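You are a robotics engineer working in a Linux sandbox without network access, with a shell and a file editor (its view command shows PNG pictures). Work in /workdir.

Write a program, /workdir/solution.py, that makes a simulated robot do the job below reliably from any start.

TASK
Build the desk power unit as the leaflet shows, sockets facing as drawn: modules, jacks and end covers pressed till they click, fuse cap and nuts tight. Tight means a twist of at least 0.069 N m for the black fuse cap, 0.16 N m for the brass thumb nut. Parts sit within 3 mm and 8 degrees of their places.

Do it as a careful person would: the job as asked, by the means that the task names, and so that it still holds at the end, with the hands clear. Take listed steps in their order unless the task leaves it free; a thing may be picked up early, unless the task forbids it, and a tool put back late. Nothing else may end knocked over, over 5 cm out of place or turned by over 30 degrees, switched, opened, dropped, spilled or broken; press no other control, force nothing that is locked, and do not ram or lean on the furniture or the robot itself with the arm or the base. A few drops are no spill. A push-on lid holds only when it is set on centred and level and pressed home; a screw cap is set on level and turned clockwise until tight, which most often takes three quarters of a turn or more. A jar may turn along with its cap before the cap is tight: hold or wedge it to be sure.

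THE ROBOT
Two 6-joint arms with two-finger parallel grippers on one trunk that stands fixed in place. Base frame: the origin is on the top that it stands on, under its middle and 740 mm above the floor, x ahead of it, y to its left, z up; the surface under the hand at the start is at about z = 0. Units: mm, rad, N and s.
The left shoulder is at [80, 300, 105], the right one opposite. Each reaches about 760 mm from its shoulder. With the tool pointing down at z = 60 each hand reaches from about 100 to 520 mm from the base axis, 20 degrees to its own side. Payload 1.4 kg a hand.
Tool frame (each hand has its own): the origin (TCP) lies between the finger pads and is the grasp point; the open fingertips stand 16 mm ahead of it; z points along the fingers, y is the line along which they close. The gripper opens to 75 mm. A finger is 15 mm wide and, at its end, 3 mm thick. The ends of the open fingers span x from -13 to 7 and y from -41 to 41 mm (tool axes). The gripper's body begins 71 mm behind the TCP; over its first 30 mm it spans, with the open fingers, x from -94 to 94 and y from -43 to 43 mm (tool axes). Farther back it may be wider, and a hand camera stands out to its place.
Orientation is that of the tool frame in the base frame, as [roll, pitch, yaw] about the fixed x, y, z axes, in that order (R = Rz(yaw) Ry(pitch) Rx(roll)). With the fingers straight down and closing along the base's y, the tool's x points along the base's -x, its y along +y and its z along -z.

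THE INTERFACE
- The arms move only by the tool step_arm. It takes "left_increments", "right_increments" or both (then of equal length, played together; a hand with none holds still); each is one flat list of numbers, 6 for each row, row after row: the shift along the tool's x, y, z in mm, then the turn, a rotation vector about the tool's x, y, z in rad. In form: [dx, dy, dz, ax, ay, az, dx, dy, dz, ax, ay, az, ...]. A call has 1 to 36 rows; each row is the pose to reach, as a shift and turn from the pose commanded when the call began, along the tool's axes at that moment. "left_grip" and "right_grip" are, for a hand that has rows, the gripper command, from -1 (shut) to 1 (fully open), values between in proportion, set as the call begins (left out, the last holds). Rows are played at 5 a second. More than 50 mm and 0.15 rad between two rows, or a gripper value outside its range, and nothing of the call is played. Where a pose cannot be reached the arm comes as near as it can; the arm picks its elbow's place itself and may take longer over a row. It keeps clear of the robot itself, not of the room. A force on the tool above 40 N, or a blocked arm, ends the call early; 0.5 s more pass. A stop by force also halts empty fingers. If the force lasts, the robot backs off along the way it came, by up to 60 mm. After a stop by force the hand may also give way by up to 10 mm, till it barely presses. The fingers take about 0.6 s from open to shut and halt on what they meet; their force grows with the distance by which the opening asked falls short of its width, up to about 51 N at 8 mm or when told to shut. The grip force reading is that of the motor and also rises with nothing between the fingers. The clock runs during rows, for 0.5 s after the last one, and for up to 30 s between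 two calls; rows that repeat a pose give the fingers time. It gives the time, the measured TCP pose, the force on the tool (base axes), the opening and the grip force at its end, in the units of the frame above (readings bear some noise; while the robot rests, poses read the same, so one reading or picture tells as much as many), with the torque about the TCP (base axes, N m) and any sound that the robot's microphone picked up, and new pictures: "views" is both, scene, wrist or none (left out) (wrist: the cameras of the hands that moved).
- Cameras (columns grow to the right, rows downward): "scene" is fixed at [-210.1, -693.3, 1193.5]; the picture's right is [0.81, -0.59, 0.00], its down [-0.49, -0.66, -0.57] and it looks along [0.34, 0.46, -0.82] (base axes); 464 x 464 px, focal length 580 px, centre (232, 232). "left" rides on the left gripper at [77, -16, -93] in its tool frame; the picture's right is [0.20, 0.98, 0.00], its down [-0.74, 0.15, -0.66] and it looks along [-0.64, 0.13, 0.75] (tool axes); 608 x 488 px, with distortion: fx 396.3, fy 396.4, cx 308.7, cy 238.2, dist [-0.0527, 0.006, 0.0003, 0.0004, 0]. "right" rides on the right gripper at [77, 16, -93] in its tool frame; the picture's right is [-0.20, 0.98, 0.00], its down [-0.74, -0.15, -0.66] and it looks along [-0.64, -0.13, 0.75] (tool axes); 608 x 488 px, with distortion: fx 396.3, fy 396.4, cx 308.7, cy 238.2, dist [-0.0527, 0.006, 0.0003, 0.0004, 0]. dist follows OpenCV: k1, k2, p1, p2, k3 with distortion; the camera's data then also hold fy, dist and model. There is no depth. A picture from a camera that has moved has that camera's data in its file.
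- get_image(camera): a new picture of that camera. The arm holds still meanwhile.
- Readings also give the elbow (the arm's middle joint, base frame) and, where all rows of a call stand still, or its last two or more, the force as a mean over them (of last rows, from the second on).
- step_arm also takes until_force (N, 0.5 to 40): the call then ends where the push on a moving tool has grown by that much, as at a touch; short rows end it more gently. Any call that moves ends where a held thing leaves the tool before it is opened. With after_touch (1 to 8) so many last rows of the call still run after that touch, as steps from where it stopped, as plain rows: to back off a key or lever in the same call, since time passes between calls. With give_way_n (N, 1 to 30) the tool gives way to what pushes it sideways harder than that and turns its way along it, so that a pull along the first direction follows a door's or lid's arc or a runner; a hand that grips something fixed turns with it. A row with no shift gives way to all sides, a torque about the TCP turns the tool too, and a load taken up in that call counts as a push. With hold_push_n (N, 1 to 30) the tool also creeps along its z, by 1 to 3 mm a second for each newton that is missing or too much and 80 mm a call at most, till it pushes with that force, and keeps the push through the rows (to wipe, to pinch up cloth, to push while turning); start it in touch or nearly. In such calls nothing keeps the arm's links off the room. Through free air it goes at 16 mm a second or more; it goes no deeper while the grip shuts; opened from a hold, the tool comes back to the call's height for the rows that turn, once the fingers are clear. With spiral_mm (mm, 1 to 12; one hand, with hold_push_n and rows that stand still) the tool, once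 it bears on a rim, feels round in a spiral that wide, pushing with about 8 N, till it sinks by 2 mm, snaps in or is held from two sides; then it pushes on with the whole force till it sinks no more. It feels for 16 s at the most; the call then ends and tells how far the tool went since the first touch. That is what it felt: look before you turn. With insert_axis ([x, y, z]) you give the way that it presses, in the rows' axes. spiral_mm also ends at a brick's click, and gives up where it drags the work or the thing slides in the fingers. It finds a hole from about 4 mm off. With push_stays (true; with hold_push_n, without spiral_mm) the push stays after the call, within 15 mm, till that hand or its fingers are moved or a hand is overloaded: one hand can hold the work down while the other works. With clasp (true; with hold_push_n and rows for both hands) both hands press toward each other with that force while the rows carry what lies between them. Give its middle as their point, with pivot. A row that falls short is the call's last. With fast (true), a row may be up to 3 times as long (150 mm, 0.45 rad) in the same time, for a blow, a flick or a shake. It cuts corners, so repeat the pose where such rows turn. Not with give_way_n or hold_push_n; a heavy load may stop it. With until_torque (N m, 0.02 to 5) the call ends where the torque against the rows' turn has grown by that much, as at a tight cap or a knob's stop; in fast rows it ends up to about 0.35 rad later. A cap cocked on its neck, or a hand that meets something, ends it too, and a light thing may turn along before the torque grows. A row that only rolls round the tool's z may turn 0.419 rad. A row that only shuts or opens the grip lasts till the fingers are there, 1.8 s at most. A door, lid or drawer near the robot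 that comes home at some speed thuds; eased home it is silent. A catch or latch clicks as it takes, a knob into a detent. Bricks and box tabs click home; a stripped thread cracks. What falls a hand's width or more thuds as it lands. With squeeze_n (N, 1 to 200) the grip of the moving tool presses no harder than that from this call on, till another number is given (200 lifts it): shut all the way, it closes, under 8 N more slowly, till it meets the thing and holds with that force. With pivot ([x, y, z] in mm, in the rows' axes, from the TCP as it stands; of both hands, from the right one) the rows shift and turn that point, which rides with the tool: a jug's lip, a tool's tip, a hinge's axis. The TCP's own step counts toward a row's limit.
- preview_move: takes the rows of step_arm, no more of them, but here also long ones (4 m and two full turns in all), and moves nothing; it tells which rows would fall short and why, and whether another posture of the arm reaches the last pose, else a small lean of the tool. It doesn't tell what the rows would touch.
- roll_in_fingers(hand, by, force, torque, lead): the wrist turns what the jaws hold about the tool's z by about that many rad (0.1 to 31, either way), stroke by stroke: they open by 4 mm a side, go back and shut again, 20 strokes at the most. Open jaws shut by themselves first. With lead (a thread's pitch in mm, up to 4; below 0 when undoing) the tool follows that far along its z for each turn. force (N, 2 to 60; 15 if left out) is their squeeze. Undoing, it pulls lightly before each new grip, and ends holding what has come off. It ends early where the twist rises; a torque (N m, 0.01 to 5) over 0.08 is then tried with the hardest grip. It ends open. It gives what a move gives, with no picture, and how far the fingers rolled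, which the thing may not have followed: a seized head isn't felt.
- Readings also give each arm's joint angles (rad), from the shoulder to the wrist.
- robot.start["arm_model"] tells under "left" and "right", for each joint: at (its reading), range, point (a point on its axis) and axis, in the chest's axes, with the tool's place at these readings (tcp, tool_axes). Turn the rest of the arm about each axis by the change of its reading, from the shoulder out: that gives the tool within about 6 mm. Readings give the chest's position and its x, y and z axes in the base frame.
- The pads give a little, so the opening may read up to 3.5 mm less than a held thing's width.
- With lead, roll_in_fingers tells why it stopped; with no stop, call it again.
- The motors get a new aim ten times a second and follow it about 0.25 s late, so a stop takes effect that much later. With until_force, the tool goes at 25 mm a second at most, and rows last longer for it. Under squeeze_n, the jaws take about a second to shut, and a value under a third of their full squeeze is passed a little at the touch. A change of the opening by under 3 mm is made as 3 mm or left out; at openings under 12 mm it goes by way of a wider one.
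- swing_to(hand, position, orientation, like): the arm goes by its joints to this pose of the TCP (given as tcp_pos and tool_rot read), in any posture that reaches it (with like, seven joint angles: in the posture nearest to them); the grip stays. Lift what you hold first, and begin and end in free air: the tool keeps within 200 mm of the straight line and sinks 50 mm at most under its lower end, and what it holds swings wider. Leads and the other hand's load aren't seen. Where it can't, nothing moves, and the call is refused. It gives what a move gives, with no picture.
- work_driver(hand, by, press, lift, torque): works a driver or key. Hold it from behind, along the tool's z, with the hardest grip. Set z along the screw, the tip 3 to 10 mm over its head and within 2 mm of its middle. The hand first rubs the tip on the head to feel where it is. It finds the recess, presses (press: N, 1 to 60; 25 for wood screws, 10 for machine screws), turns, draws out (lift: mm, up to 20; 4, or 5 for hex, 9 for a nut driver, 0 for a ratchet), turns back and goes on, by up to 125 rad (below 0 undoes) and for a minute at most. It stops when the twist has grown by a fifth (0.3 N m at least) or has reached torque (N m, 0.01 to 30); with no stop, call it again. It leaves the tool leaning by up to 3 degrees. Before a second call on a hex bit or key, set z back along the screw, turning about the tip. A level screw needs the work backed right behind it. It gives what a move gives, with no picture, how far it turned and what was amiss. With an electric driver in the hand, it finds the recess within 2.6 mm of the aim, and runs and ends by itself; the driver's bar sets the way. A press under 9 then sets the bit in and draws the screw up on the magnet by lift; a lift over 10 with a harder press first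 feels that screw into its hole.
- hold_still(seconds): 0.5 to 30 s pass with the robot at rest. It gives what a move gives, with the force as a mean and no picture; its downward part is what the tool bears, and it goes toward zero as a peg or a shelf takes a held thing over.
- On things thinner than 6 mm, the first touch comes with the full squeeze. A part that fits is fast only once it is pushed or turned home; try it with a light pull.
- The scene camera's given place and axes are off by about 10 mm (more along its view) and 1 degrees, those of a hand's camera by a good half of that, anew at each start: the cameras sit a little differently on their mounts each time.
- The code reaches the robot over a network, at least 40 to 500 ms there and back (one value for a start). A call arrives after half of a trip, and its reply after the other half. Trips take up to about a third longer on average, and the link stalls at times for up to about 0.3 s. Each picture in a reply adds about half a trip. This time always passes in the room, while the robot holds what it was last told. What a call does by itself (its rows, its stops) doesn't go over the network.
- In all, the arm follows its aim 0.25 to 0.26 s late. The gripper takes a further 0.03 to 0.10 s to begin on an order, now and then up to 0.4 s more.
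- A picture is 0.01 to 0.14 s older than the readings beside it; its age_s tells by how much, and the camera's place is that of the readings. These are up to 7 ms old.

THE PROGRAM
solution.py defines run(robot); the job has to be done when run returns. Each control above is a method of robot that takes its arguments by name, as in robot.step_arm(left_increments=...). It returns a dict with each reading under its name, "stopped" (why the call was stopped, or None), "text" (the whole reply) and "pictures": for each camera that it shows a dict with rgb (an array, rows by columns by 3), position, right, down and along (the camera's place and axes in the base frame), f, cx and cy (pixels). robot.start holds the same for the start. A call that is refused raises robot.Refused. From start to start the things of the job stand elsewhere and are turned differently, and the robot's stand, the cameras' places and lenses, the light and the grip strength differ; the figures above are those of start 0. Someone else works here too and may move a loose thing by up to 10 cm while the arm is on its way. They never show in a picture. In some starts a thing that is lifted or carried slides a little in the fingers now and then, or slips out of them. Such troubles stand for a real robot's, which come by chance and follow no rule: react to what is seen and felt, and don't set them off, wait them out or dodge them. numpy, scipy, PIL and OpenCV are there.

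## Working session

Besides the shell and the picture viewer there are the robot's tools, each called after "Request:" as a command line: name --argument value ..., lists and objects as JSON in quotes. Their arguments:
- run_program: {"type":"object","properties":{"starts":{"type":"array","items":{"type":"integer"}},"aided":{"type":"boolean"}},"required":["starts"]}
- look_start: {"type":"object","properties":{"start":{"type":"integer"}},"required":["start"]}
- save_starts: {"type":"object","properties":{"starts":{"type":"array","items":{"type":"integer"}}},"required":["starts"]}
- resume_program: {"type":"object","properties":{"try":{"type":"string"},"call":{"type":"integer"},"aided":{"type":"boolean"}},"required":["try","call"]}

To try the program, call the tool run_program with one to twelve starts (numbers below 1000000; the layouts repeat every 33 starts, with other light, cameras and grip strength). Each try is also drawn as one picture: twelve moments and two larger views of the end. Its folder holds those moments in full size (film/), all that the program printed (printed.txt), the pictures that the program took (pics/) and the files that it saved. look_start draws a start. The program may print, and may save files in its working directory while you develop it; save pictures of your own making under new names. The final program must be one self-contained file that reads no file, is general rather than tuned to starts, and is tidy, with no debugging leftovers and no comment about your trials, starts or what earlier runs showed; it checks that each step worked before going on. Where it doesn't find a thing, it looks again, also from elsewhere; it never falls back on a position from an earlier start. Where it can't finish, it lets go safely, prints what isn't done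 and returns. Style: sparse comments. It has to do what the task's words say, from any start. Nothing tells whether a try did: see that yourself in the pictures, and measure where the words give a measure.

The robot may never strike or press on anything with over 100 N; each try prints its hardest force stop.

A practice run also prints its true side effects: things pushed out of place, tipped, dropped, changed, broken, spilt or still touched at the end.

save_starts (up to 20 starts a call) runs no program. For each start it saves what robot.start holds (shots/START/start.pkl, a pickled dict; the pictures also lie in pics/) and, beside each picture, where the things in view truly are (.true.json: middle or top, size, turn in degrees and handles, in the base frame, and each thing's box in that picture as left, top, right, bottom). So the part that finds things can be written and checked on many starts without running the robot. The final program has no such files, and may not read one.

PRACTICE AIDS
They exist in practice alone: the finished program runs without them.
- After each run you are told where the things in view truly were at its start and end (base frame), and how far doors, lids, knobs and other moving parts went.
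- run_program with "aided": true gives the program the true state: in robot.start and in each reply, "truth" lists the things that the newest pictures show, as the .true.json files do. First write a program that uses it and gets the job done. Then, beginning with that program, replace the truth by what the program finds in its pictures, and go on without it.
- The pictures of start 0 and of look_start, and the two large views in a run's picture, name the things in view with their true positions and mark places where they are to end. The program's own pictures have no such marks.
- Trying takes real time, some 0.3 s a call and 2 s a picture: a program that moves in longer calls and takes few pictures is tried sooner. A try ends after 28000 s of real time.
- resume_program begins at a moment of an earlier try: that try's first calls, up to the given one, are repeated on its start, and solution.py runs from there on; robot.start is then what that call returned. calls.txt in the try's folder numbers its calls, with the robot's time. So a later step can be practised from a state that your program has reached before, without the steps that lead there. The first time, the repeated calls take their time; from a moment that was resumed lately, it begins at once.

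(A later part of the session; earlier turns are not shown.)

```bash
cd /workdir && cat src/75_hands.py
```

```text
# ---------------------------------------------------------------- taking and putting down

def slides(moves):
    """Moves of a part between the fingers: across them, along them and about their pads."""
    return [shift(x, 0, z) @ about((0, 0, 10), turn(y=swing)) for x, z, swing in np.reshape(moves, (-1, 3))]


# A held part has stayed, crept or slipped: where to begin its fit, its spread, the reaches and the score that will do.
SLIPS = [([np.eye(4)], (0.14, 0.4, 0.1, 0.004, 0.004, 0.004), (4, 3), 0.85),
         (slides(np.r_[np.eye(4, 3), -np.eye(3)] * (1.5, 1.5, 0.06)), (0.4, 0.4, 0.6, 0.008, 0.012, 0.008), (6, 3), 0.72),
         (slides(grid((-4, 4), (-6, 0, 6, 12), np.arange(-5, 6) * 0.2)), (3, 0.4, 3, 0.008, 0.1, 0.008), (14, 7, 3), 0)]


def squared(kind, hold):
    """The hold as the fingers force it to be: the part midway between them and flat against them."""
    line = hold[:3, :3] @ unit(hold[1, :3] * (1, 1, 0) if kind.round else hold[1, :3].round())
    hold = about((0, 0, 10), turn(*np.cross(line, (0, 1, 0)))) @ hold
    return shift(y=-apply(hold, kind.shape.centre)[1]) @ hold


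class Handler(Mover):
    """Finds parts, takes them and puts them down till a hand holds them as they are needed."""

    def __init__(self, robot):
        super().__init__(robot)
        self.width, self.origin, self.used, self.rebuffs, self.block_tries = 0., None, [], 0, 6

    def glide(self, arm, *tools, stride=14., **options):
        """Goes straight through these true poses."""
        way = [arm.aim(between(a, b, share)) for a, b in itertools.pairwise((arm.tool, *tools)) for share in (0.5, 1)]
        rows = paced([arm.command] + way, stride)
        self.play(arm, rows + rows[-1:], **options)

    def settle(self, arm, tool, within):
        for _ in range(3):
            miss = apart(arm.tool, tool, arm.held.shape.radius if arm.held else 30)
            if within < miss < 7 and abs(arm.reading('wrist_force')[2]) < 12:
                arm.trim()
                self.glide(arm, tool)

    def rise(self, arm, height, **options):
        self.glide(arm, arm.raised(arm.tool, min(height, 12)), arm.raised(arm.tool, height), **options)

    def make_way(self, arm):
        for other in self.rig.arms:
            if other is not arm:
                self.park(other)

    def look(self, arm):
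        view = self.picture(arm)
        if arm.held:
            self.see_load(arm, view)
        self.world.locate(view)
        return view

    def holds(self, arm):
        return max(self.width - 6.5, 2) < arm.gap < self.width + 3.5

    def check_grip(self, arm, body):
        if not self.holds(arm):
            raise Failed(f'the {body.kind.name} is not in the fingers as it should be')

    def see_load(self, arm, view):
        """Finds how the held part sits in the fingers, and hides it from the rest of the fitting."""
        body, tool, tries = arm.held, arm.tool, []
        self.check_grip(arm, body)
        for starts, spread, reaches, enough in SLIPS:
            for slide in starts:
                body.place(tool @ slide @ squared(body.kind, arm.hold))
                body.loosen(spread, tool[:3, :3])
                score = support(fit([(view, body)], self.world.bodies, reaches))
                doubt = bool(tries) * np.interp(apart(tool @ arm.hold, body.pose), (0, 4, 30), (0.07, 0.11, 0.15))
                gain, area = agreement(view, body, self.world.bodies)
                tries.append((score - doubt, gain / (area + 50), inv(tool) @ body.pose))
            if max(found[0] for found in tries) > enough:
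                break
        body.score, _, hold = max(tries, key=lambda found: found[0] + found[1] * (body.kind is not FUSE))
        if body.score < 0.3:
            raise Failed(f'the {body.kind.name} has shifted in the fingers')
        body.place(tool @ hold)
        if body.kind in HOLLOW:
            orient(view, body, [])
        arm.hold = inv(tool) @ body.pose
        view.hand.append((body.shape, inv(view.pose) @ body.pose))
        view.labels[view.cover([(body.shape, body.pose)], 5)] = HIDDEN

    def inspect(self, body, view):
        """Takes a close look at a lying part. Returns whether it is what and where it was believed to be."""
        def belief(score, guess):
            if guess is body:
                return score + (0.25 if body.kind in HOLLOW else 0.04)
            return score - surplus(guess, world.bodies)

        world, before, centre = self.world, body.pose, body.centre
        world.loose.remove(body)
        scene, guesses = near(world.bodies, centre, 150), [body]
        if body.kind in LOOSE:
            guesses += [Body(body.kind, about(centre, spin) @ before) for spin in spins(4)[1:]]
            guesses += [Body(NUT, before @ about(NUT.shape.centre, turn(y=np.pi)))] * (body.kind is NUT)
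            guesses += [guess for blob in blobs(view, unexplained(view, scene))
                        if blob.alone > 0.7 and norm(blob.spot - centre) < 30 for guess in likely(blob)]
        score, best = max(compare(guesses, [view], scene, (12, 6, 3)), key=lambda pair: belief(*pair), default=(0, None))
        if best:
            best.merit, best.score = 1., score
            world.loose.append(best)
            if best.kind in HOLLOW:
                orient(view, best, scene)
            if best.kind is NUMBER and not best.certainty:
                read_number(view, best, scene)
        else:
            world.doubt(centre)
        return best is body and apart(before, body.pose) < 8

    def search(self, views, kind):
        """Takes one more picture in search of a part."""
        world = self.world
        if len(views) > 22:
            raise Failed(f'the {kind.name} is nowhere to be seen')
        if len(views) % 10 == 0:
            world.seen = np.minimum(world.seen, 0)
        views.append(self.scout(world.interest(), self.rig.arms))
        world.locate(views[-1])
        world.chart(views[-1:])
        world.note(views[-1])

    def find_group(self, group):
        """Searches for a long thing and what is joined to it, till it has been seen from end to end."""
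        views, kind = [], group[0].kind
        while True:
            self.search(views, kind)
            rough = find_long(kind, views, self.world.bodies)
            if rough:
                ends = apply(rough.pose, np.outer(BOTH, (kind.shape.high[0] + 25, 0, 0)))
                unseen = [end for end in ends if not any(view.label_at(view.project(end)) for view in views)]
                for end in unseen:
                    self.world.doubt(end)
                if len(views) > (7 if unseen else 2) and fit_group(group, rough.pose, views, self.world.bodies) > 0.4:
                    return group

    def find(self, kind):
        world, views = self.world, []
        if kind is FUSE and self.block_tries and not world.lying(FUSE):
            self.block_tries -= 1
            fuse = Body(FUSE, self.find(BLOCK).pose @ shift(z=5.2))
            world.loose.append(fuse)
        if kind is FRAME and not world.lying(FRAME):
            world.loose += self.find_group([Body(FRAME, np.eye(4))])
        while not world.lying(kind):
            self.search(views, kind)
            world.revise(views)
            if kind is FUSE:
                world.loose += find_fuse(views[-1], world.bodies, world.on_top)
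        return max(world.lying(kind), key=lambda body: (body.merit == 1, body.score))

    def way_back(self, arm, body, tool, width):
        """Where the hand can set a part down again: where it lay or, if that is on the unit, on a free spot."""
        low = apply(body.pose, body.shape.points)[:, 2].min()
        if low < FLOOR - 0.3:
            return tool
        low = min(low, headroom(tool[None], width)[0] - 3)
        tools = np.array([shift(*(spot - body.centre)[:2], -low) @ tool for spot in SPOTS])
        return tools[np.argmin(strain(arm, tools, width, self.world) - 0.1 * self.world.openness(SPOTS, body).clip(max=50))]

    def take(self, arm, body, grasp, width):
        self.make_way(arm)
        self.width, self.origin = width, self.way_back(arm, body, body.pose @ grasp, width)
        self.used.append((arm, grasp))
        self.travel(arm, arm.raised(body.pose @ grasp, 42), width + 2 * SPARE, 'wrist')
        view = self.look(arm)
        unchanged = self.inspect(body, view)
        self.world.revise([view])
        tool = body.pose @ grasp
        if not unchanged or body not in self.world.loose or self.world.room(arm, arm.solve(tool[None])[0], width, [body]) < -2:
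            return False
        self.glide(arm, arm.raised(tool, 22), tool, stride=10, until_force=20)
        self.settle(arm, tool, 1.2)
        if apart(arm.tool, tool) > 3.5:
            raise Failed(f'the {arm.side} hand does not get down to the {body.kind.name}')
        self.wait(arm, 5, 0, squeeze_n=15 if body.kind is FUSE else 45 if body.kind in MODULES else 30)
        self.check_grip(arm, body)
        self.world.loose.remove(body)
        self.block_tries *= body.kind is not FUSE
        arm.held, arm.hold = body, squared(body.kind, inv(arm.tool) @ body.pose)
        self.rise(arm, 45, views='wrist')
        self.see_load(arm, self.picture(arm))
        return True

    def let_go(self, arm):
        body, arm.held = arm.held, None
        body.place(arm.tool @ arm.hold)
        self.play(arm, [arm.read] * 2, self.width + 2 * SPARE)
        return body

    def put(self, arm, tipped, place):
        """Sets the held part down, unless it has slid in the fingers or the place has been taken."""
        planned = tipped @ inv(arm.hold)
        self.travel(arm, arm.raised(planned, 40), views='wrist')
        self.world.revise([self.look(arm)])
        tool = tipped @ inv(arm.hold)
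        if apart(planned, tool) > 6 or self.world.room(arm, arm.solve(tool[None])[0], self.width) < -1:
            return
        self.glide(arm, arm.raised(tool, 12), shift(z=0.3) @ tool, stride=8)
        body = self.let_go(arm)
        body.place(shift(*(body.centre - apply(place, body.shape.centre))[:2]) @ place)
        self.world.loose.append(body)
        self.rise(arm, 45)

    def drag(self, body):
        """Draws a part towards the open with the shut fingertips on its top."""
        def ease(arm, tools):
            q, margin = arm.solve(tools)
            return np.min([world.room(arm, q, -SPARE, [body], parked=True), 100 * margin, headroom(tools, 0)], 0).clip(max=ROOMY)

        world, moves = self.world, circle(60, 0, n=16)
        spots = body.centre * (1, 1, 0) + moves
        gains = np.min([world.openness(spots, body), spots[:, 0] - 70, 500 - from_shoulders(spots).min(0)], 0)
        move, top = shift(*moves[np.argmax(gains)]), apply(body.pose, body.shape.points)[:, 2].max()
        tools = np.array([pose(DOWN, np.r_[body.centre[:2], top]) @ spin @ turn(*tilt) @ shift(-1, 0, -TIP) for spin in spins(24)
                          for tilt in grid((0, -0.35, 0.35), np.arange(-4, 4) * 0.2).reshape(-1, 2)])
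        eases = np.array([np.minimum(ease(arm, tools), ease(arm, move @ tools)) for arm in self.rig.arms])
        side, best = np.unravel_index(np.argmax(eases - 4 * tools[:, 2, 2]), eases.shape)
        if eases[side, best] > 1:
            arm, tool = self.rig.arms[side], shift(z=-4) @ tools[best]
            self.make_way(arm)
            self.travel(arm, arm.raised(tool, 30), 0)
            self.glide(arm, tool, move @ tool, stride=5)
            self.rise(arm, 45)

    def rebuff(self, body):
        """After a vain try at a part it is looked for afresh; after several it is first drawn into the open."""
        self.rebuffs += 1
        self.world.loose.remove(body)
        self.world.doubt(body.centre)
        if self.rebuffs > 1 and body.score > 0.75 and body.kind in LOOSE:
            self.recover(keep=False)
            self.drag(body)

    def fetch(self, kind, goals, lean):
        """Returns the arm that holds the part ready for one of the goals, and the number of that goal."""
        for _ in range(12):
            arm = next((arm for arm in self.rig.arms if arm.held), None)
            body = arm.held if arm else self.find(kind)
            route = Route(self.world, self.rig.arms, body, goals, lean)
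            if not arm:
                try:
                    arm, grasp, width = route.first_grasp(self.used, 18 + 2 * self.rebuffs ** 2)
                    if not self.take(arm, body, grasp, width):
                        continue
                except Failed:
                    if body in self.world.loose:
                        self.rebuff(body)
                    raise
            goal, stop = route.next_place(arm, self.width)
            if not stop:
                return arm, goal
            self.put(arm, *stop)
        raise Failed(f'the {kind.name} could not be taken as it is needed')

    def unload(self, arm):
        """Takes back what the hand holds, and sets it down by feel."""
        self.travel(arm, arm.raised(self.origin, 35))
        self.rig.step({arm: paced([arm.command, arm.aim(self.origin)], 4)}, until_force=12)
        self.world.doubt(self.let_go(arm).centre)
        self.rise(arm, 45)

    def back_off(self, arm):
        """Frees a hand that the robot has halted next to its own foot or shoulder."""
        reads = np.array([shift(*move) @ arm.read for move in circle(12, 8, n=12)])
        self.play(arm, [reads[np.argmax(arm.leeway(inverse(arm.side, reads)[0], arm.gap))]] * 2)

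    def recover(self, keep):
        """Lifts the hands clear after a mishap. With `keep`, a part that is still seen in the fingers stays there."""
        text = self.rig.reply['text']
        for arm in self.rig.arms:
            if re.search(arm.side + " hand out of reach.*robot's body", text):
                self.back_off(arm)
            if arm.held and not self.holds(arm):
                self.play(arm, [arm.read] * 3)
            if arm.held and arm.gap < 2:
                self.world.doubt(arm.tool[:3, 3])
                arm.held = None
            low = self.lowest(arm, arm.joints[None])[0]
            if low < CRUISE - 5:
                self.play(arm, [arm.read] * 2, arm.gap + 8 if arm.shut and not arm.held else None)
                self.rise(arm, CRUISE - low)
                arm.command = arm.read
            if arm.held and keep:
                with contextlib.suppress(Failed):
                    self.see_load(arm, self.picture(arm))
                    continue
            if arm.held:
                self.unload(arm)

    def persist(self, action, *arguments, tries=12):
        for attempt in range(tries):
            try:
                if attempt:
                    self.recover(keep=attempt % 3 > 0)
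                return action(*arguments)
            except Failed as trouble:
                if attempt == tries - 1:
                    raise
                print('trying again:', trouble)
```

```bash
cd /workdir && cat src/80_job.py src/90_run.py src/25_parts.py
```

```text
# ---------------------------------------------------------------- the job

TAPS = np.array([(0, 0), (1, 0), (-1, 0), (0, 0), (0.5, 1), (0.5, -1), (-0.5, 1), (-0.5, -1)])
CLOCKWISE = np.array([turn(z=-angle) for angle in np.arange(0, 720, 4) * DEG])


class Step:
    """A part's seat on its host, the heights over it at which the part enters and catches, and how it is made fast."""

    def __init__(self, kind, host, x, z, entry, catch=0., torque=0.):
        self.kind, self.host, self.seat, self.entry, self.catch, self.torque = kind, host, shift(x, 0, z), entry, catch, torque
        self.lean = (8 if torque else 28 if kind is FUSE else 20) * DEG
        self.inside, self.sunk = max(entry - 8, catch), entry - {NUT: 1.1, CAP: 1.75}.get(kind, 3.5)
        self.proud = entry + 5 if torque else entry - 0.5 if catch else 5
        self.play = {NUT: 1.8, FRAME: 5}.get(kind, 3)
        self.taps = TAPS * (0.7 if kind.round else 2.2 if kind is FRAME else 1.3)
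        self.wall = (RIM + FASCIA - TONGUE_TOP) * (kind is COVER)


STEPS = ([Step(kind, HOUSING, x, FLOOR, RIM - FLOOR, 10 if kind is DATA else 5.5)
          for kind, x in zip(MODULES, (WALLS[:-1] + WALLS[1:]) / 2)]
         + [Step(kind, DATA, x, TOP - 20, 20, 6) for kind, x in zip(JACKS, PORTS.values())]
         + [Step(FUSE, HOLDER, 0, 20.7, 25.3), Step(CAP, HOLDER, 0, TOP, 6.2, 4.3, torque=0.069),
            Step(FRAME, HOUSING, 0, RIM, STUD_TOP - RIM)]
         + [Step(NUT, HOUSING, s * STUD_X, RIM + FASCIA, 8.3, 5.5, torque=0.16) for s in BOTH]
         + [Step(COVER, HOUSING, s * TONGUE_X, FLOOR, TONGUE_TOP - FLOOR, 6) for s in BOTH])


class Builder(Handler):
    """Guides the parts into their places and makes them fast."""

    def __init__(self, robot):
        super().__init__(robot)
        self.lost, self.needed_fit, self.presses = False, 0., 0

    def host(self, step):
        return next(body for body in self.world.built if body.kind is step.host)

    def seat(self, step, height=0.):
        return self.host(step).pose @ step.seat @ shift(z=height)

    def find_housing(self):
        """Looks for the housing afresh, with all that is built into it."""
        world, unit = self.world, self.world.built
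        for body, x in itertools.product(unit[:1], (-170, 0, 170)):
            world.doubt(apply(body.pose, (x, 0, 0)))
        world.built = []
        try:
            unit = self.find_group(unit or [Body(HOUSING, np.eye(4))])
        finally:
            world.built = unit
        self.lost = False

    def check_housing(self):
        self.lost = self.world.unit_fit < self.needed_fit
        if self.lost:
            self.needed_fit *= 0.8
            raise Failed('the housing is not where it was')

    def sight(self, arm, step):
        """Looks at the held part and its host. Returns where the part is, as seen from its seat."""
        view, host = self.look(arm), self.host(step)
        self.check_housing()
        if host.kind is not HOUSING:
            host.loosen((0.3, 0.3, 0, 0, 0, 0.005))
            fit([(view, host)], self.world.bodies, (3,))
            host.place(host.pose)
        return (inv(self.seat(step)) @ arm.tool @ arm.hold)[:3, 3]

    def has_entered(self, arm, step):
        spot = self.sight(arm, step)
        return spot[2] < step.sunk and norm(spot[:2]) < step.play

    def wobble(self, arm, step, twins):
        """Turns a cap or nut to and fro on the rim and circles it meanwhile, so that it drops onto the thread."""
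        tools = self.seat(step, step.entry - 2) @ twins @ inv(arm.hold)
        rows = [arm.aim(shift(radius * np.cos(k), radius * np.sin(k)) @ tools[min(2 * abs((k + 8) % 16 - 8), len(tools) - 1)])
                for k, radius in enumerate(np.interp(range(33), (0, 25, 32), (0.5, 2.5, 0)))]
        self.play(arm, paced([arm.command] + rows))

    def bites(self, arm, step, twins):
        """Gives a cap or nut its first turn. Returns whether it is then seen on the thread; if not, it is turned back."""
        if not self.has_entered(arm, step):
            self.wobble(arm, step, twins)
        tools = self.seat(step, step.catch - 0.5) @ twins @ inv(arm.hold)
        with contextlib.suppress(Failed):
            self.twist(arm, tools, 0.1)
            if self.has_entered(arm, step):
                return True
        self.turn_back(arm, tools)
        return False

    def guide(self, arm, step, twins):
        """Lines the held part up and lowers it, from slightly different places till it is seen to enter."""
        def tool(height):
            berth = 0.2 * np.sign(step.seat[0, 3]) * np.clip(height - step.entry, 0, step.wall) + 0.4 * (step.kind in MODULES[:-1])
            return self.seat(step, height) @ shift(tap[0] + berth, tap[1]) @ twins[0] @ inv(arm.hold)

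        def sinks(height):
            self.glide(arm, tool(height), stride=2)
            return (arm.tool - tool(height))[2, 3] < 2 or arm.reading('wrist_force')[2] < 10 + 1.5 * attempt

        def lowest():
            heights = np.arange(step.catch, step.inside + 1)
            room = self.world.room(arm, arm.solve(np.array([tool(h) for h in heights]))[0], self.width, [arm.held])
            return heights[np.argmax(np.minimum(room, 1.5))]

        def enters():
            if step.torque:
                sinks(step.catch - 1)
                return self.bites(arm, step, twins)
            return sinks(step.entry - 4.5) and sinks(step.inside) and self.has_entered(arm, step) and sinks(lowest())

        tap = step.taps[0]
        self.travel(arm, arm.raised(tool(step.entry + step.wall), 16), views='wrist')
        self.sight(arm, step)
        for attempt, tap in enumerate(step.taps):
            for _ in range(3):
                if strain(arm, tool(step.inside)[None], self.width) >= NEVER or tool(0)[2, 2] > -np.cos(2.5 * step.lean):
                    raise Failed(f'the {step.kind.name} hangs askew')
                self.glide(arm, tool(step.entry + 3), stride=6, views='wrist')
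                self.sight(arm, step)
                if apart(arm.tool, tool(step.entry + 3), step.kind.shape.radius) < 1.5:
                    break
                arm.trim()
            self.glide(arm, tool(step.entry + 1.5))
            self.settle(arm, tool(step.entry + 1.5), 0.5 + step.kind.shape.radius / 200)
            if enters():
                break
            self.glide(arm, tool(step.entry + 9), views='wrist')
            self.sight(arm, step)
        else:
            raise Failed(f'the {step.kind.name} does not go in')

    def height(self, arm, step):
        """How far the newest part stands above its seat, by sight. If it has left its place, it counts as loose again."""
        world, view, body = self.world, self.picture(arm), self.world.built.pop()
        view.hand.append((body.shape, inv(view.pose) @ body.pose))
        world.locate(view)
        view.hand.pop()
        world.built.append(body)
        self.check_housing()
        seat = self.seated(body, step)
        starts = [shift(z=z) @ seat for z in np.arange(0, step.entry + 3, 3)]
        fit_best(view, body, world.bodies, starts, (0.4, 0.4, 3, 0.02, 0.02, 0.02), (6, 3))
        height = apply(body.pose - seat, body.shape.centre)[2]
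        body.place(shift(z=height) @ seat)
        if not self.rig.clicks and (body.score < 0.45 or height > step.proud):
            starts = [start @ turn(*tilt) for start in starts[::-2][:3] for tilt in [(0, 0, 0), *circle(0.3, 0, n=4)]]
            fit_best(view, body, world.bodies, starts, (3, 3, 3, 0.2, 0.2, 0.1), (14, 7, 3))
            world.loose.append(world.built.pop())
            raise Failed(f'the {step.kind.name} is not in its place')
        return height

    def seated(self, body, step):
        return min(self.seat(step) @ step.kind.twins, key=lambda at: apart(at, body.pose))

    def set_in(self, step):
        """Brings a part into its place and lets go of it."""
        twins = step.kind.twins[::1 + step.kind.round]
        arm, goal = self.fetch(step.kind, self.seat(step, step.inside) @ twins, step.lean)
        twins = self.arc(arm, step, step.catch, inv(arm.hold), arm.held) if step.torque else twins[goal:]
        self.rig.clicks = 0
        try:
            self.guide(arm, step, twins)
        except Failed:
            if self.holds(arm) or norm((arm.tool @ arm.hold - self.seat(step))[:3, 3]) > step.entry + 3:
                raise
        self.world.built.append(self.let_go(arm))
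        self.rise(arm, 25, views='wrist')
        self.height(arm, step)

    def press(self, step, body):
        """Pushes a part home with the fingertips."""
        gap, top = 10 if body.kind in JACKS else 37, min(body.shape.high[2], TOP)
        tips = np.array([spin @ pose(DOWN, top * UP) @ turn(y=lean) @ shift(-1, 0, -TIP)
                         for spin in spins(2) for lean in np.arange(-30, 21, 5) * DEG])
        costs = np.array([strain(arm, body.pose @ tips, gap, self.world, self.world.built) + arm.parked
                          for arm in self.rig.arms]) + 30 * (1 + tips[:, 2, 2])
        side, best = np.unravel_index(np.argmin(costs), costs.shape)
        arm, tip = self.rig.arms[side], tips[best]
        if apart(arm.tool, body.pose @ tip, 60) > 50:
            self.make_way(arm)
            self.travel(arm, shift(z=15) @ body.pose @ tip, gap, 'wrist')
            self.height(arm, step)
        self.glide(arm, shift(z=10) @ body.pose @ tip, shift(z=2) @ body.pose @ tip, stride=6, gap=gap)
        axis = -arm.tool[2, :3]
        for _ in range(3):
            self.wait(arm, 12, hold_push_n=30, insert_axis=axis.tolist())
            if self.rig.clicks:
                break
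        arm.command = arm.command @ shift(*axis * ((inv(arm.command) @ arm.read)[:3, 3] @ axis + 14))
        self.glide(arm, shift(z=16) @ body.pose @ tip, views='wrist')
        arm.command = arm.command @ shift(*axis * ((inv(arm.command) @ arm.read)[:3, 3] @ axis))
        self.presses += 1
        if self.height(arm, step) > (3 if self.rig.clicks else 0.7) or not self.rig.clicks and self.presses < 3:
            raise Failed(f'the {step.kind.name} has not clicked home')

    def arc(self, arm, step, height, grasp, body):
        """The longest run of clockwise turns through which this arm can take the part."""
        tools = self.seat(step, height) @ CLOCKWISE @ grasp
        good = strain(arm, tools, self.width + 2 * SPARE, self.world, [body]) < 3
        good[1:] &= np.abs(np.diff(arm.solve(tools)[0][:, 5])) < 0.3
        runs = ndimage.label(good)[0]
        if not runs.any():
            raise Failed(f'the {arm.side} hand cannot turn the {step.kind.name}')
        return CLOCKWISE[runs == np.argmax(np.bincount(runs)[1:]) + 1][:62]

    def twist(self, arm, tools, torque):
        """Turns what the fingers hold through these poses. Returns whether it met that torque.

        The wrist springs back at such a stop, so it then goes a little further and stays wound up.
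        """
        rows = [arm.aim(shift(z=-1) @ tool) for tool in tools[nearest(tools, arm.tool):]]
        stopped = self.rig.step({arm: paced([arm.command] + rows[:max(len(rows) - 4, 1)])[:36]}, until_torque=torque)
        if stopped and 'torque' not in stopped:
            raise Failed(stopped)
        if stopped:
            here = nearest(rows, arm.read)
            self.play(arm, paced([arm.command] + rows[here:here + 5]))
        return bool(stopped)

    def turn_back(self, arm, tools):
        rows = paced([arm.command] + [arm.aim(tool) for tool in tools[nearest(tools, arm.tool)::-1]])
        self.play(arm, rows + rows[-1:], views='wrist')

    def screw(self, step, body):
        """Turns a cap or nut down stroke by stroke, till it holds against half as much again as is asked."""
        grasp, arcs = pose(DOWN, (body.shape.high[2] - 8.5 + TIP) * UP) @ shift(1), {}
        for arm in self.rig.arms:
            with contextlib.suppress(Failed):
                arcs[arm] = len(self.arc(arm, step, 0, grasp, body)) - 10 * arm.parked
        arm = max(arcs, key=arcs.get, default=arm)
        height, squeeze, snug = max((body.pose - self.seat(step))[2, 3], 0), 12 + 150 * step.torque, False
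        self.make_way(arm)
        start = self.seat(step, height) @ self.arc(arm, step, height, grasp, body)[0] @ grasp
        self.travel(arm, shift(z=14) @ start, self.width + 2 * SPARE, 'wrist')
        for _ in range(30):
            height = np.clip(self.height(arm, step), 0, step.entry)
            tools = self.seat(step, height) @ self.arc(arm, step, height, grasp, body)[:14 if snug else None] @ grasp
            self.glide(arm, tools[0], stride=8)
            self.wait(arm, 4, 0, squeeze_n=squeeze)
            self.check_grip(arm, body)
            tight = self.twist(arm, tools, 1.5 * step.torque if snug else 0.1)
            self.wait(arm, 3, self.width + 2 * SPARE)
            arm.trim()
            if tight and snug and height < 1.5:
                return self.rise(arm, 30)
            squeeze, snug = squeeze + 6 * (snug and not tight), tight
            self.turn_back(arm, shift(z=5) @ tools)
        raise Failed(f'the {step.kind.name} does not get tight')

    def build_in(self, step):
        """Does whatever is still missing of a step."""
        world = self.world
        if (self.lost or not world.built) and not any(arm.held for arm in self.rig.arms):
            self.find_housing()
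        if len(world.built) < STEPS.index(step) + 2:
            self.set_in(step)
        body = world.built[-1]
        if step.catch:
            (self.screw if step.torque else self.press)(step, body)
        body.place(self.seated(body, step))

    def install(self, step):
        self.used, self.rebuffs, self.needed_fit, self.presses = [], 0, 0.55, 0
        self.persist(self.build_in, step)

    def withdraw(self):
        for arm in self.rig.arms * 2:
            with contextlib.suppress(Failed):
                self.recover(keep=False)
            with contextlib.suppress(Failed):
                self.park(arm)


def run(robot):
    builder, to_do = Builder(robot), list(STEPS)
    try:
        builder.survey()
        while to_do:
            builder.install(to_do[0])
            to_do.pop(0)
    except Failed as trouble:
        print('giving up:', trouble)
    finally:
        builder.withdraw()
        print('not done: ' + ', '.join(step.kind.name for step in to_do) if to_do else 'the unit is built')
# ---------------------------------------------------------------- parts

def spins(n):
    return np.array([turn(z=2 * np.pi * k / n) for k in range(n)])


class Kind:
    """A sort of thing, drawn upright about the middle of its foot: x along the housing, y away from the robot.

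    `grip` is the height above which the pads may hold it, `axes` are the lines along which they may close and
    `turns` tells how often it looks the same in one turn about z.
    """

    def __init__(self, name, solids, marks=(), count=1, grip=0., axes=(), turns=2):
        self.name, self.shape, self.count = name, Shape(solids, marks), count
        self.grip, self.axes, self.round = grip, axes, turns == ROUND
        self.twins = spins(turns)
        sides = [(1, 0, 0), (0, 1, 0), (-1, 0, 0), (0, -1, 0)][:max(4 // turns, 1)]
        self.rests = [shift(*-self.shape.centre * (1, 1, 0))] + [self.rest(down) for down in sides + [(0, 0, 1)] if axes]

    def rest(self, down):
        """The pose, centred over the origin, in which it lies on the face that looks this way."""
        centre, faces = self.shape.centre, ConvexHull(self.shape.points).equations
        normal = faces[np.argmin(faces[:, :3] @ down / (faces @ np.r_[centre, 1])), :3] * (np.abs(down) + UP > 0)
        R = Rotation.align_vectors([-UP], [unit(normal)])[0].as_matrix()
        return pose(R, np.r_[-(R @ centre)[:2], -(self.shape.points @ R[2]).min()])


def module(name, colour, half, solids=(), marks=(), foot=None, axes=(0, 1, 2), **more):
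    solids = [box(foot or colour, half - 1.45, 20.3, 0, 22.1, chamfer=1.8), box(colour, half, 22.35, 22.1, TOP), *solids]
    return Kind(name, solids, marks, grip=22., axes=axes, **more)


ROUND, TOP, BOTH = 24, 39.9, (-1, 1)
WALLS = -180 + 22.5 * np.array([0, 1, 2, 4, 6, 8, 10, 11, 15, 16])
FLOOR, RIM, FASCIA, STUD_X, STUD_TOP, TONGUE_X, TONGUE_TOP = 6., 27.9, 17., 197.9, 53.2, 222.5, 22.2
PORTS = dict(zip(('blue', 'green', 'orange', 'purple'), 21 * (np.arange(4) - 1.5)))
PINS = [('hole', circle(3.75, TOP, 0, 11.05))] + [('hole', circle(2.7, TOP, s * 9.55, -8)) for s in BOTH]

SWITCH = module('switch module', 'black', 10.8, [box('red', 6.2, 13, TOP, 42.6)], axes=(0, 1))
HOLDER = module('fuse module', 'yellow', 10.8, [turned('black', [(6.9, TOP), (6.9, 46)])], [('hole', circle(3.6, 46))],
                axes=(0, 1))
WHITE = module('white socket', 'white', 22.1, marks=PINS, foot='grey', count=3, turns=1)
RED = module('red socket', 'red', 22.1, marks=PINS, turns=1)
CHARGER = module('charger module', 'grey', 10.8, marks=[('hole', square(6.5, 2.7, TOP, 0, s * 9)) for s in BOTH])
DATA = module('data module', 'black', 44.6, axes=(1, 2), turns=1,
              marks=[mark for colour, x in PORTS.items()
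                     for mark in (('hole', square(7.8, 8.7, TOP, x)), (colour, square(7.5, 4.5, TOP, x, 15.5)))])
NUMBER = module('number module', 'blue', 10.8, turns=1)
FIRST_DIGIT = grid(np.arange(-7.5, 8, 0.5), np.arange(-14.5, -4.9, 0.5), [TOP]).reshape(-1, 3)
JACKS = [Kind(colour + ' jack', [box(colour, 7.4, 8.35, 0, 31, chamfer=1.65)], [('hole', square(5.8, 4.5, 31))],
              axes=(0, 1, 2)) for colour in PORTS]
FUSE = Kind('fuse', [turned('metal', [(3.1, 0), (3.1, 5.5)]), turned('white', [(2.95, 5.5), (2.95, 26.2)]),
                     turned('metal', [(3.1, 26.2), (3.1, 31.7)])], axes=(1,), turns=ROUND)
CAP = Kind('fuse cap', [turned('black', [(10.2, 0), (10.2, 18.1), (8.8, 19.5)])], [('hole', circle(7.1, 0)[::-1])],
           axes=(1,), turns=ROUND)
NUT = Kind('thumb nut', [turned('brass', [(7, 0), (7, 3.8)]), turned('brass', [(12.2, 3.8), (12.2, 13.9)])],
           [('hole', circle(3.25, 13.9)), ('hole', circle(3.25, 0)[::-1])], count=2, grip=4., axes=(1,), turns=ROUND)
COVER = Kind('end cover', [box('black', 8.8, 28.9, 0, 38.9)], [('hole', square(4.2, 17.8, 0)[::-1])], count=2,
             axes=(0, 1, 2))
FRAME = Kind('fascia frame', [solid for s in BOTH for solid in (box('slate', 16.1, 28.7, 0, FASCIA, s * 196.5),
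                                                               box('slate', 180.4, 2.8, 0, FASCIA, 0, s * 25.9))],
             [('hole', circle(3.7, FASCIA, s * STUD_X)) for s in BOTH], axes=(1,))
BLOCK = Kind('wooden block', [box('wood', 20, 20, 0, 15.4)], turns=4)
HOUSING = Kind('housing', [box('metal', 232, 28.85, 2.8, FLOOR)] + [box('metal', 1.5, 21.15, FLOOR, RIM, x) for x in WALLS[1:-1]]
               + [solid for s in BOTH for solid in (
                   box('metal', 212.8, 3.85, FLOOR, RIM, 0, s * 25), box('metal', 17.15, 21.15, FLOOR, RIM, s * 195.65),
                   turned('metal', [(2.7, RIM), (2.7, STUD_TOP - 1.5), (1.6, STUD_TOP)], s * STUD_X),
                   ('metal', [square(3.9 - c, 17.4 - c, z, s * TONGUE_X)
                              for c, z in ((0, FLOOR), (0, TONGUE_TOP - 1.5), (1.5, TONGUE_TOP))]))])
MODULES = [SWITCH, HOLDER, WHITE, WHITE, WHITE, RED, CHARGER, DATA, NUMBER]
HOLLOW = [CAP, COVER]
LOOSE = list(dict.fromkeys(MODULES)) + JACKS + HOLLOW + [NUT, BLOCK]


def finger(s):
    rings = []
    for z, outer in (-62, 22), (-46, 19.8), (-13, 6.5), (13.6, 2.05):
        front, back, inner = np.array([6.5, -4.3, -1.05]) + np.array([1.1, -67.8, 3.9]) * (16 - z) / 78
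        rings.append(square((front - back) / 2, (outer - inner) / 2, z, (front + back) / 2, s * (outer + inner) / 2))
    rings[3][[0, 3], 2] -= 1.65
    return Kind('finger', [('finger', rings[:3]), ('finger', rings[2:]), box('finger', 30, 6, -62, -44, -22, s * 16)])


FINGERS = {s: finger(s) for s in BOTH}
PALM = Shape([box('finger', 52, 70, -100, -60, x=-42)])
HAND = Shape([box('finger', 100, 62, -200, 16)])
LINKS = [Shape([turned('finger', [(38, -105), (44, 45)])]), Shape([box('finger', 37, 48, -36, UPPER_ARM + 40)]),
         Shape([box('finger', 60, 45, -40, FOREARM + 35, x=-20)]), Shape([box('finger', 70, 45, -WRIST - 35, 35)])]
STAND = Kind('stand', [turned('finger', [(47, 0), (47, 90)]), box('finger', 30, 30, 90, 200),
                       box('finger', 120, 55, 150, 700, x=-120)]
             + [box('finger', *size, x, y) for x, y, _ in BASES.values() for size in ((37, 101, 0, 4), (30, 34, 4, 135))])
```

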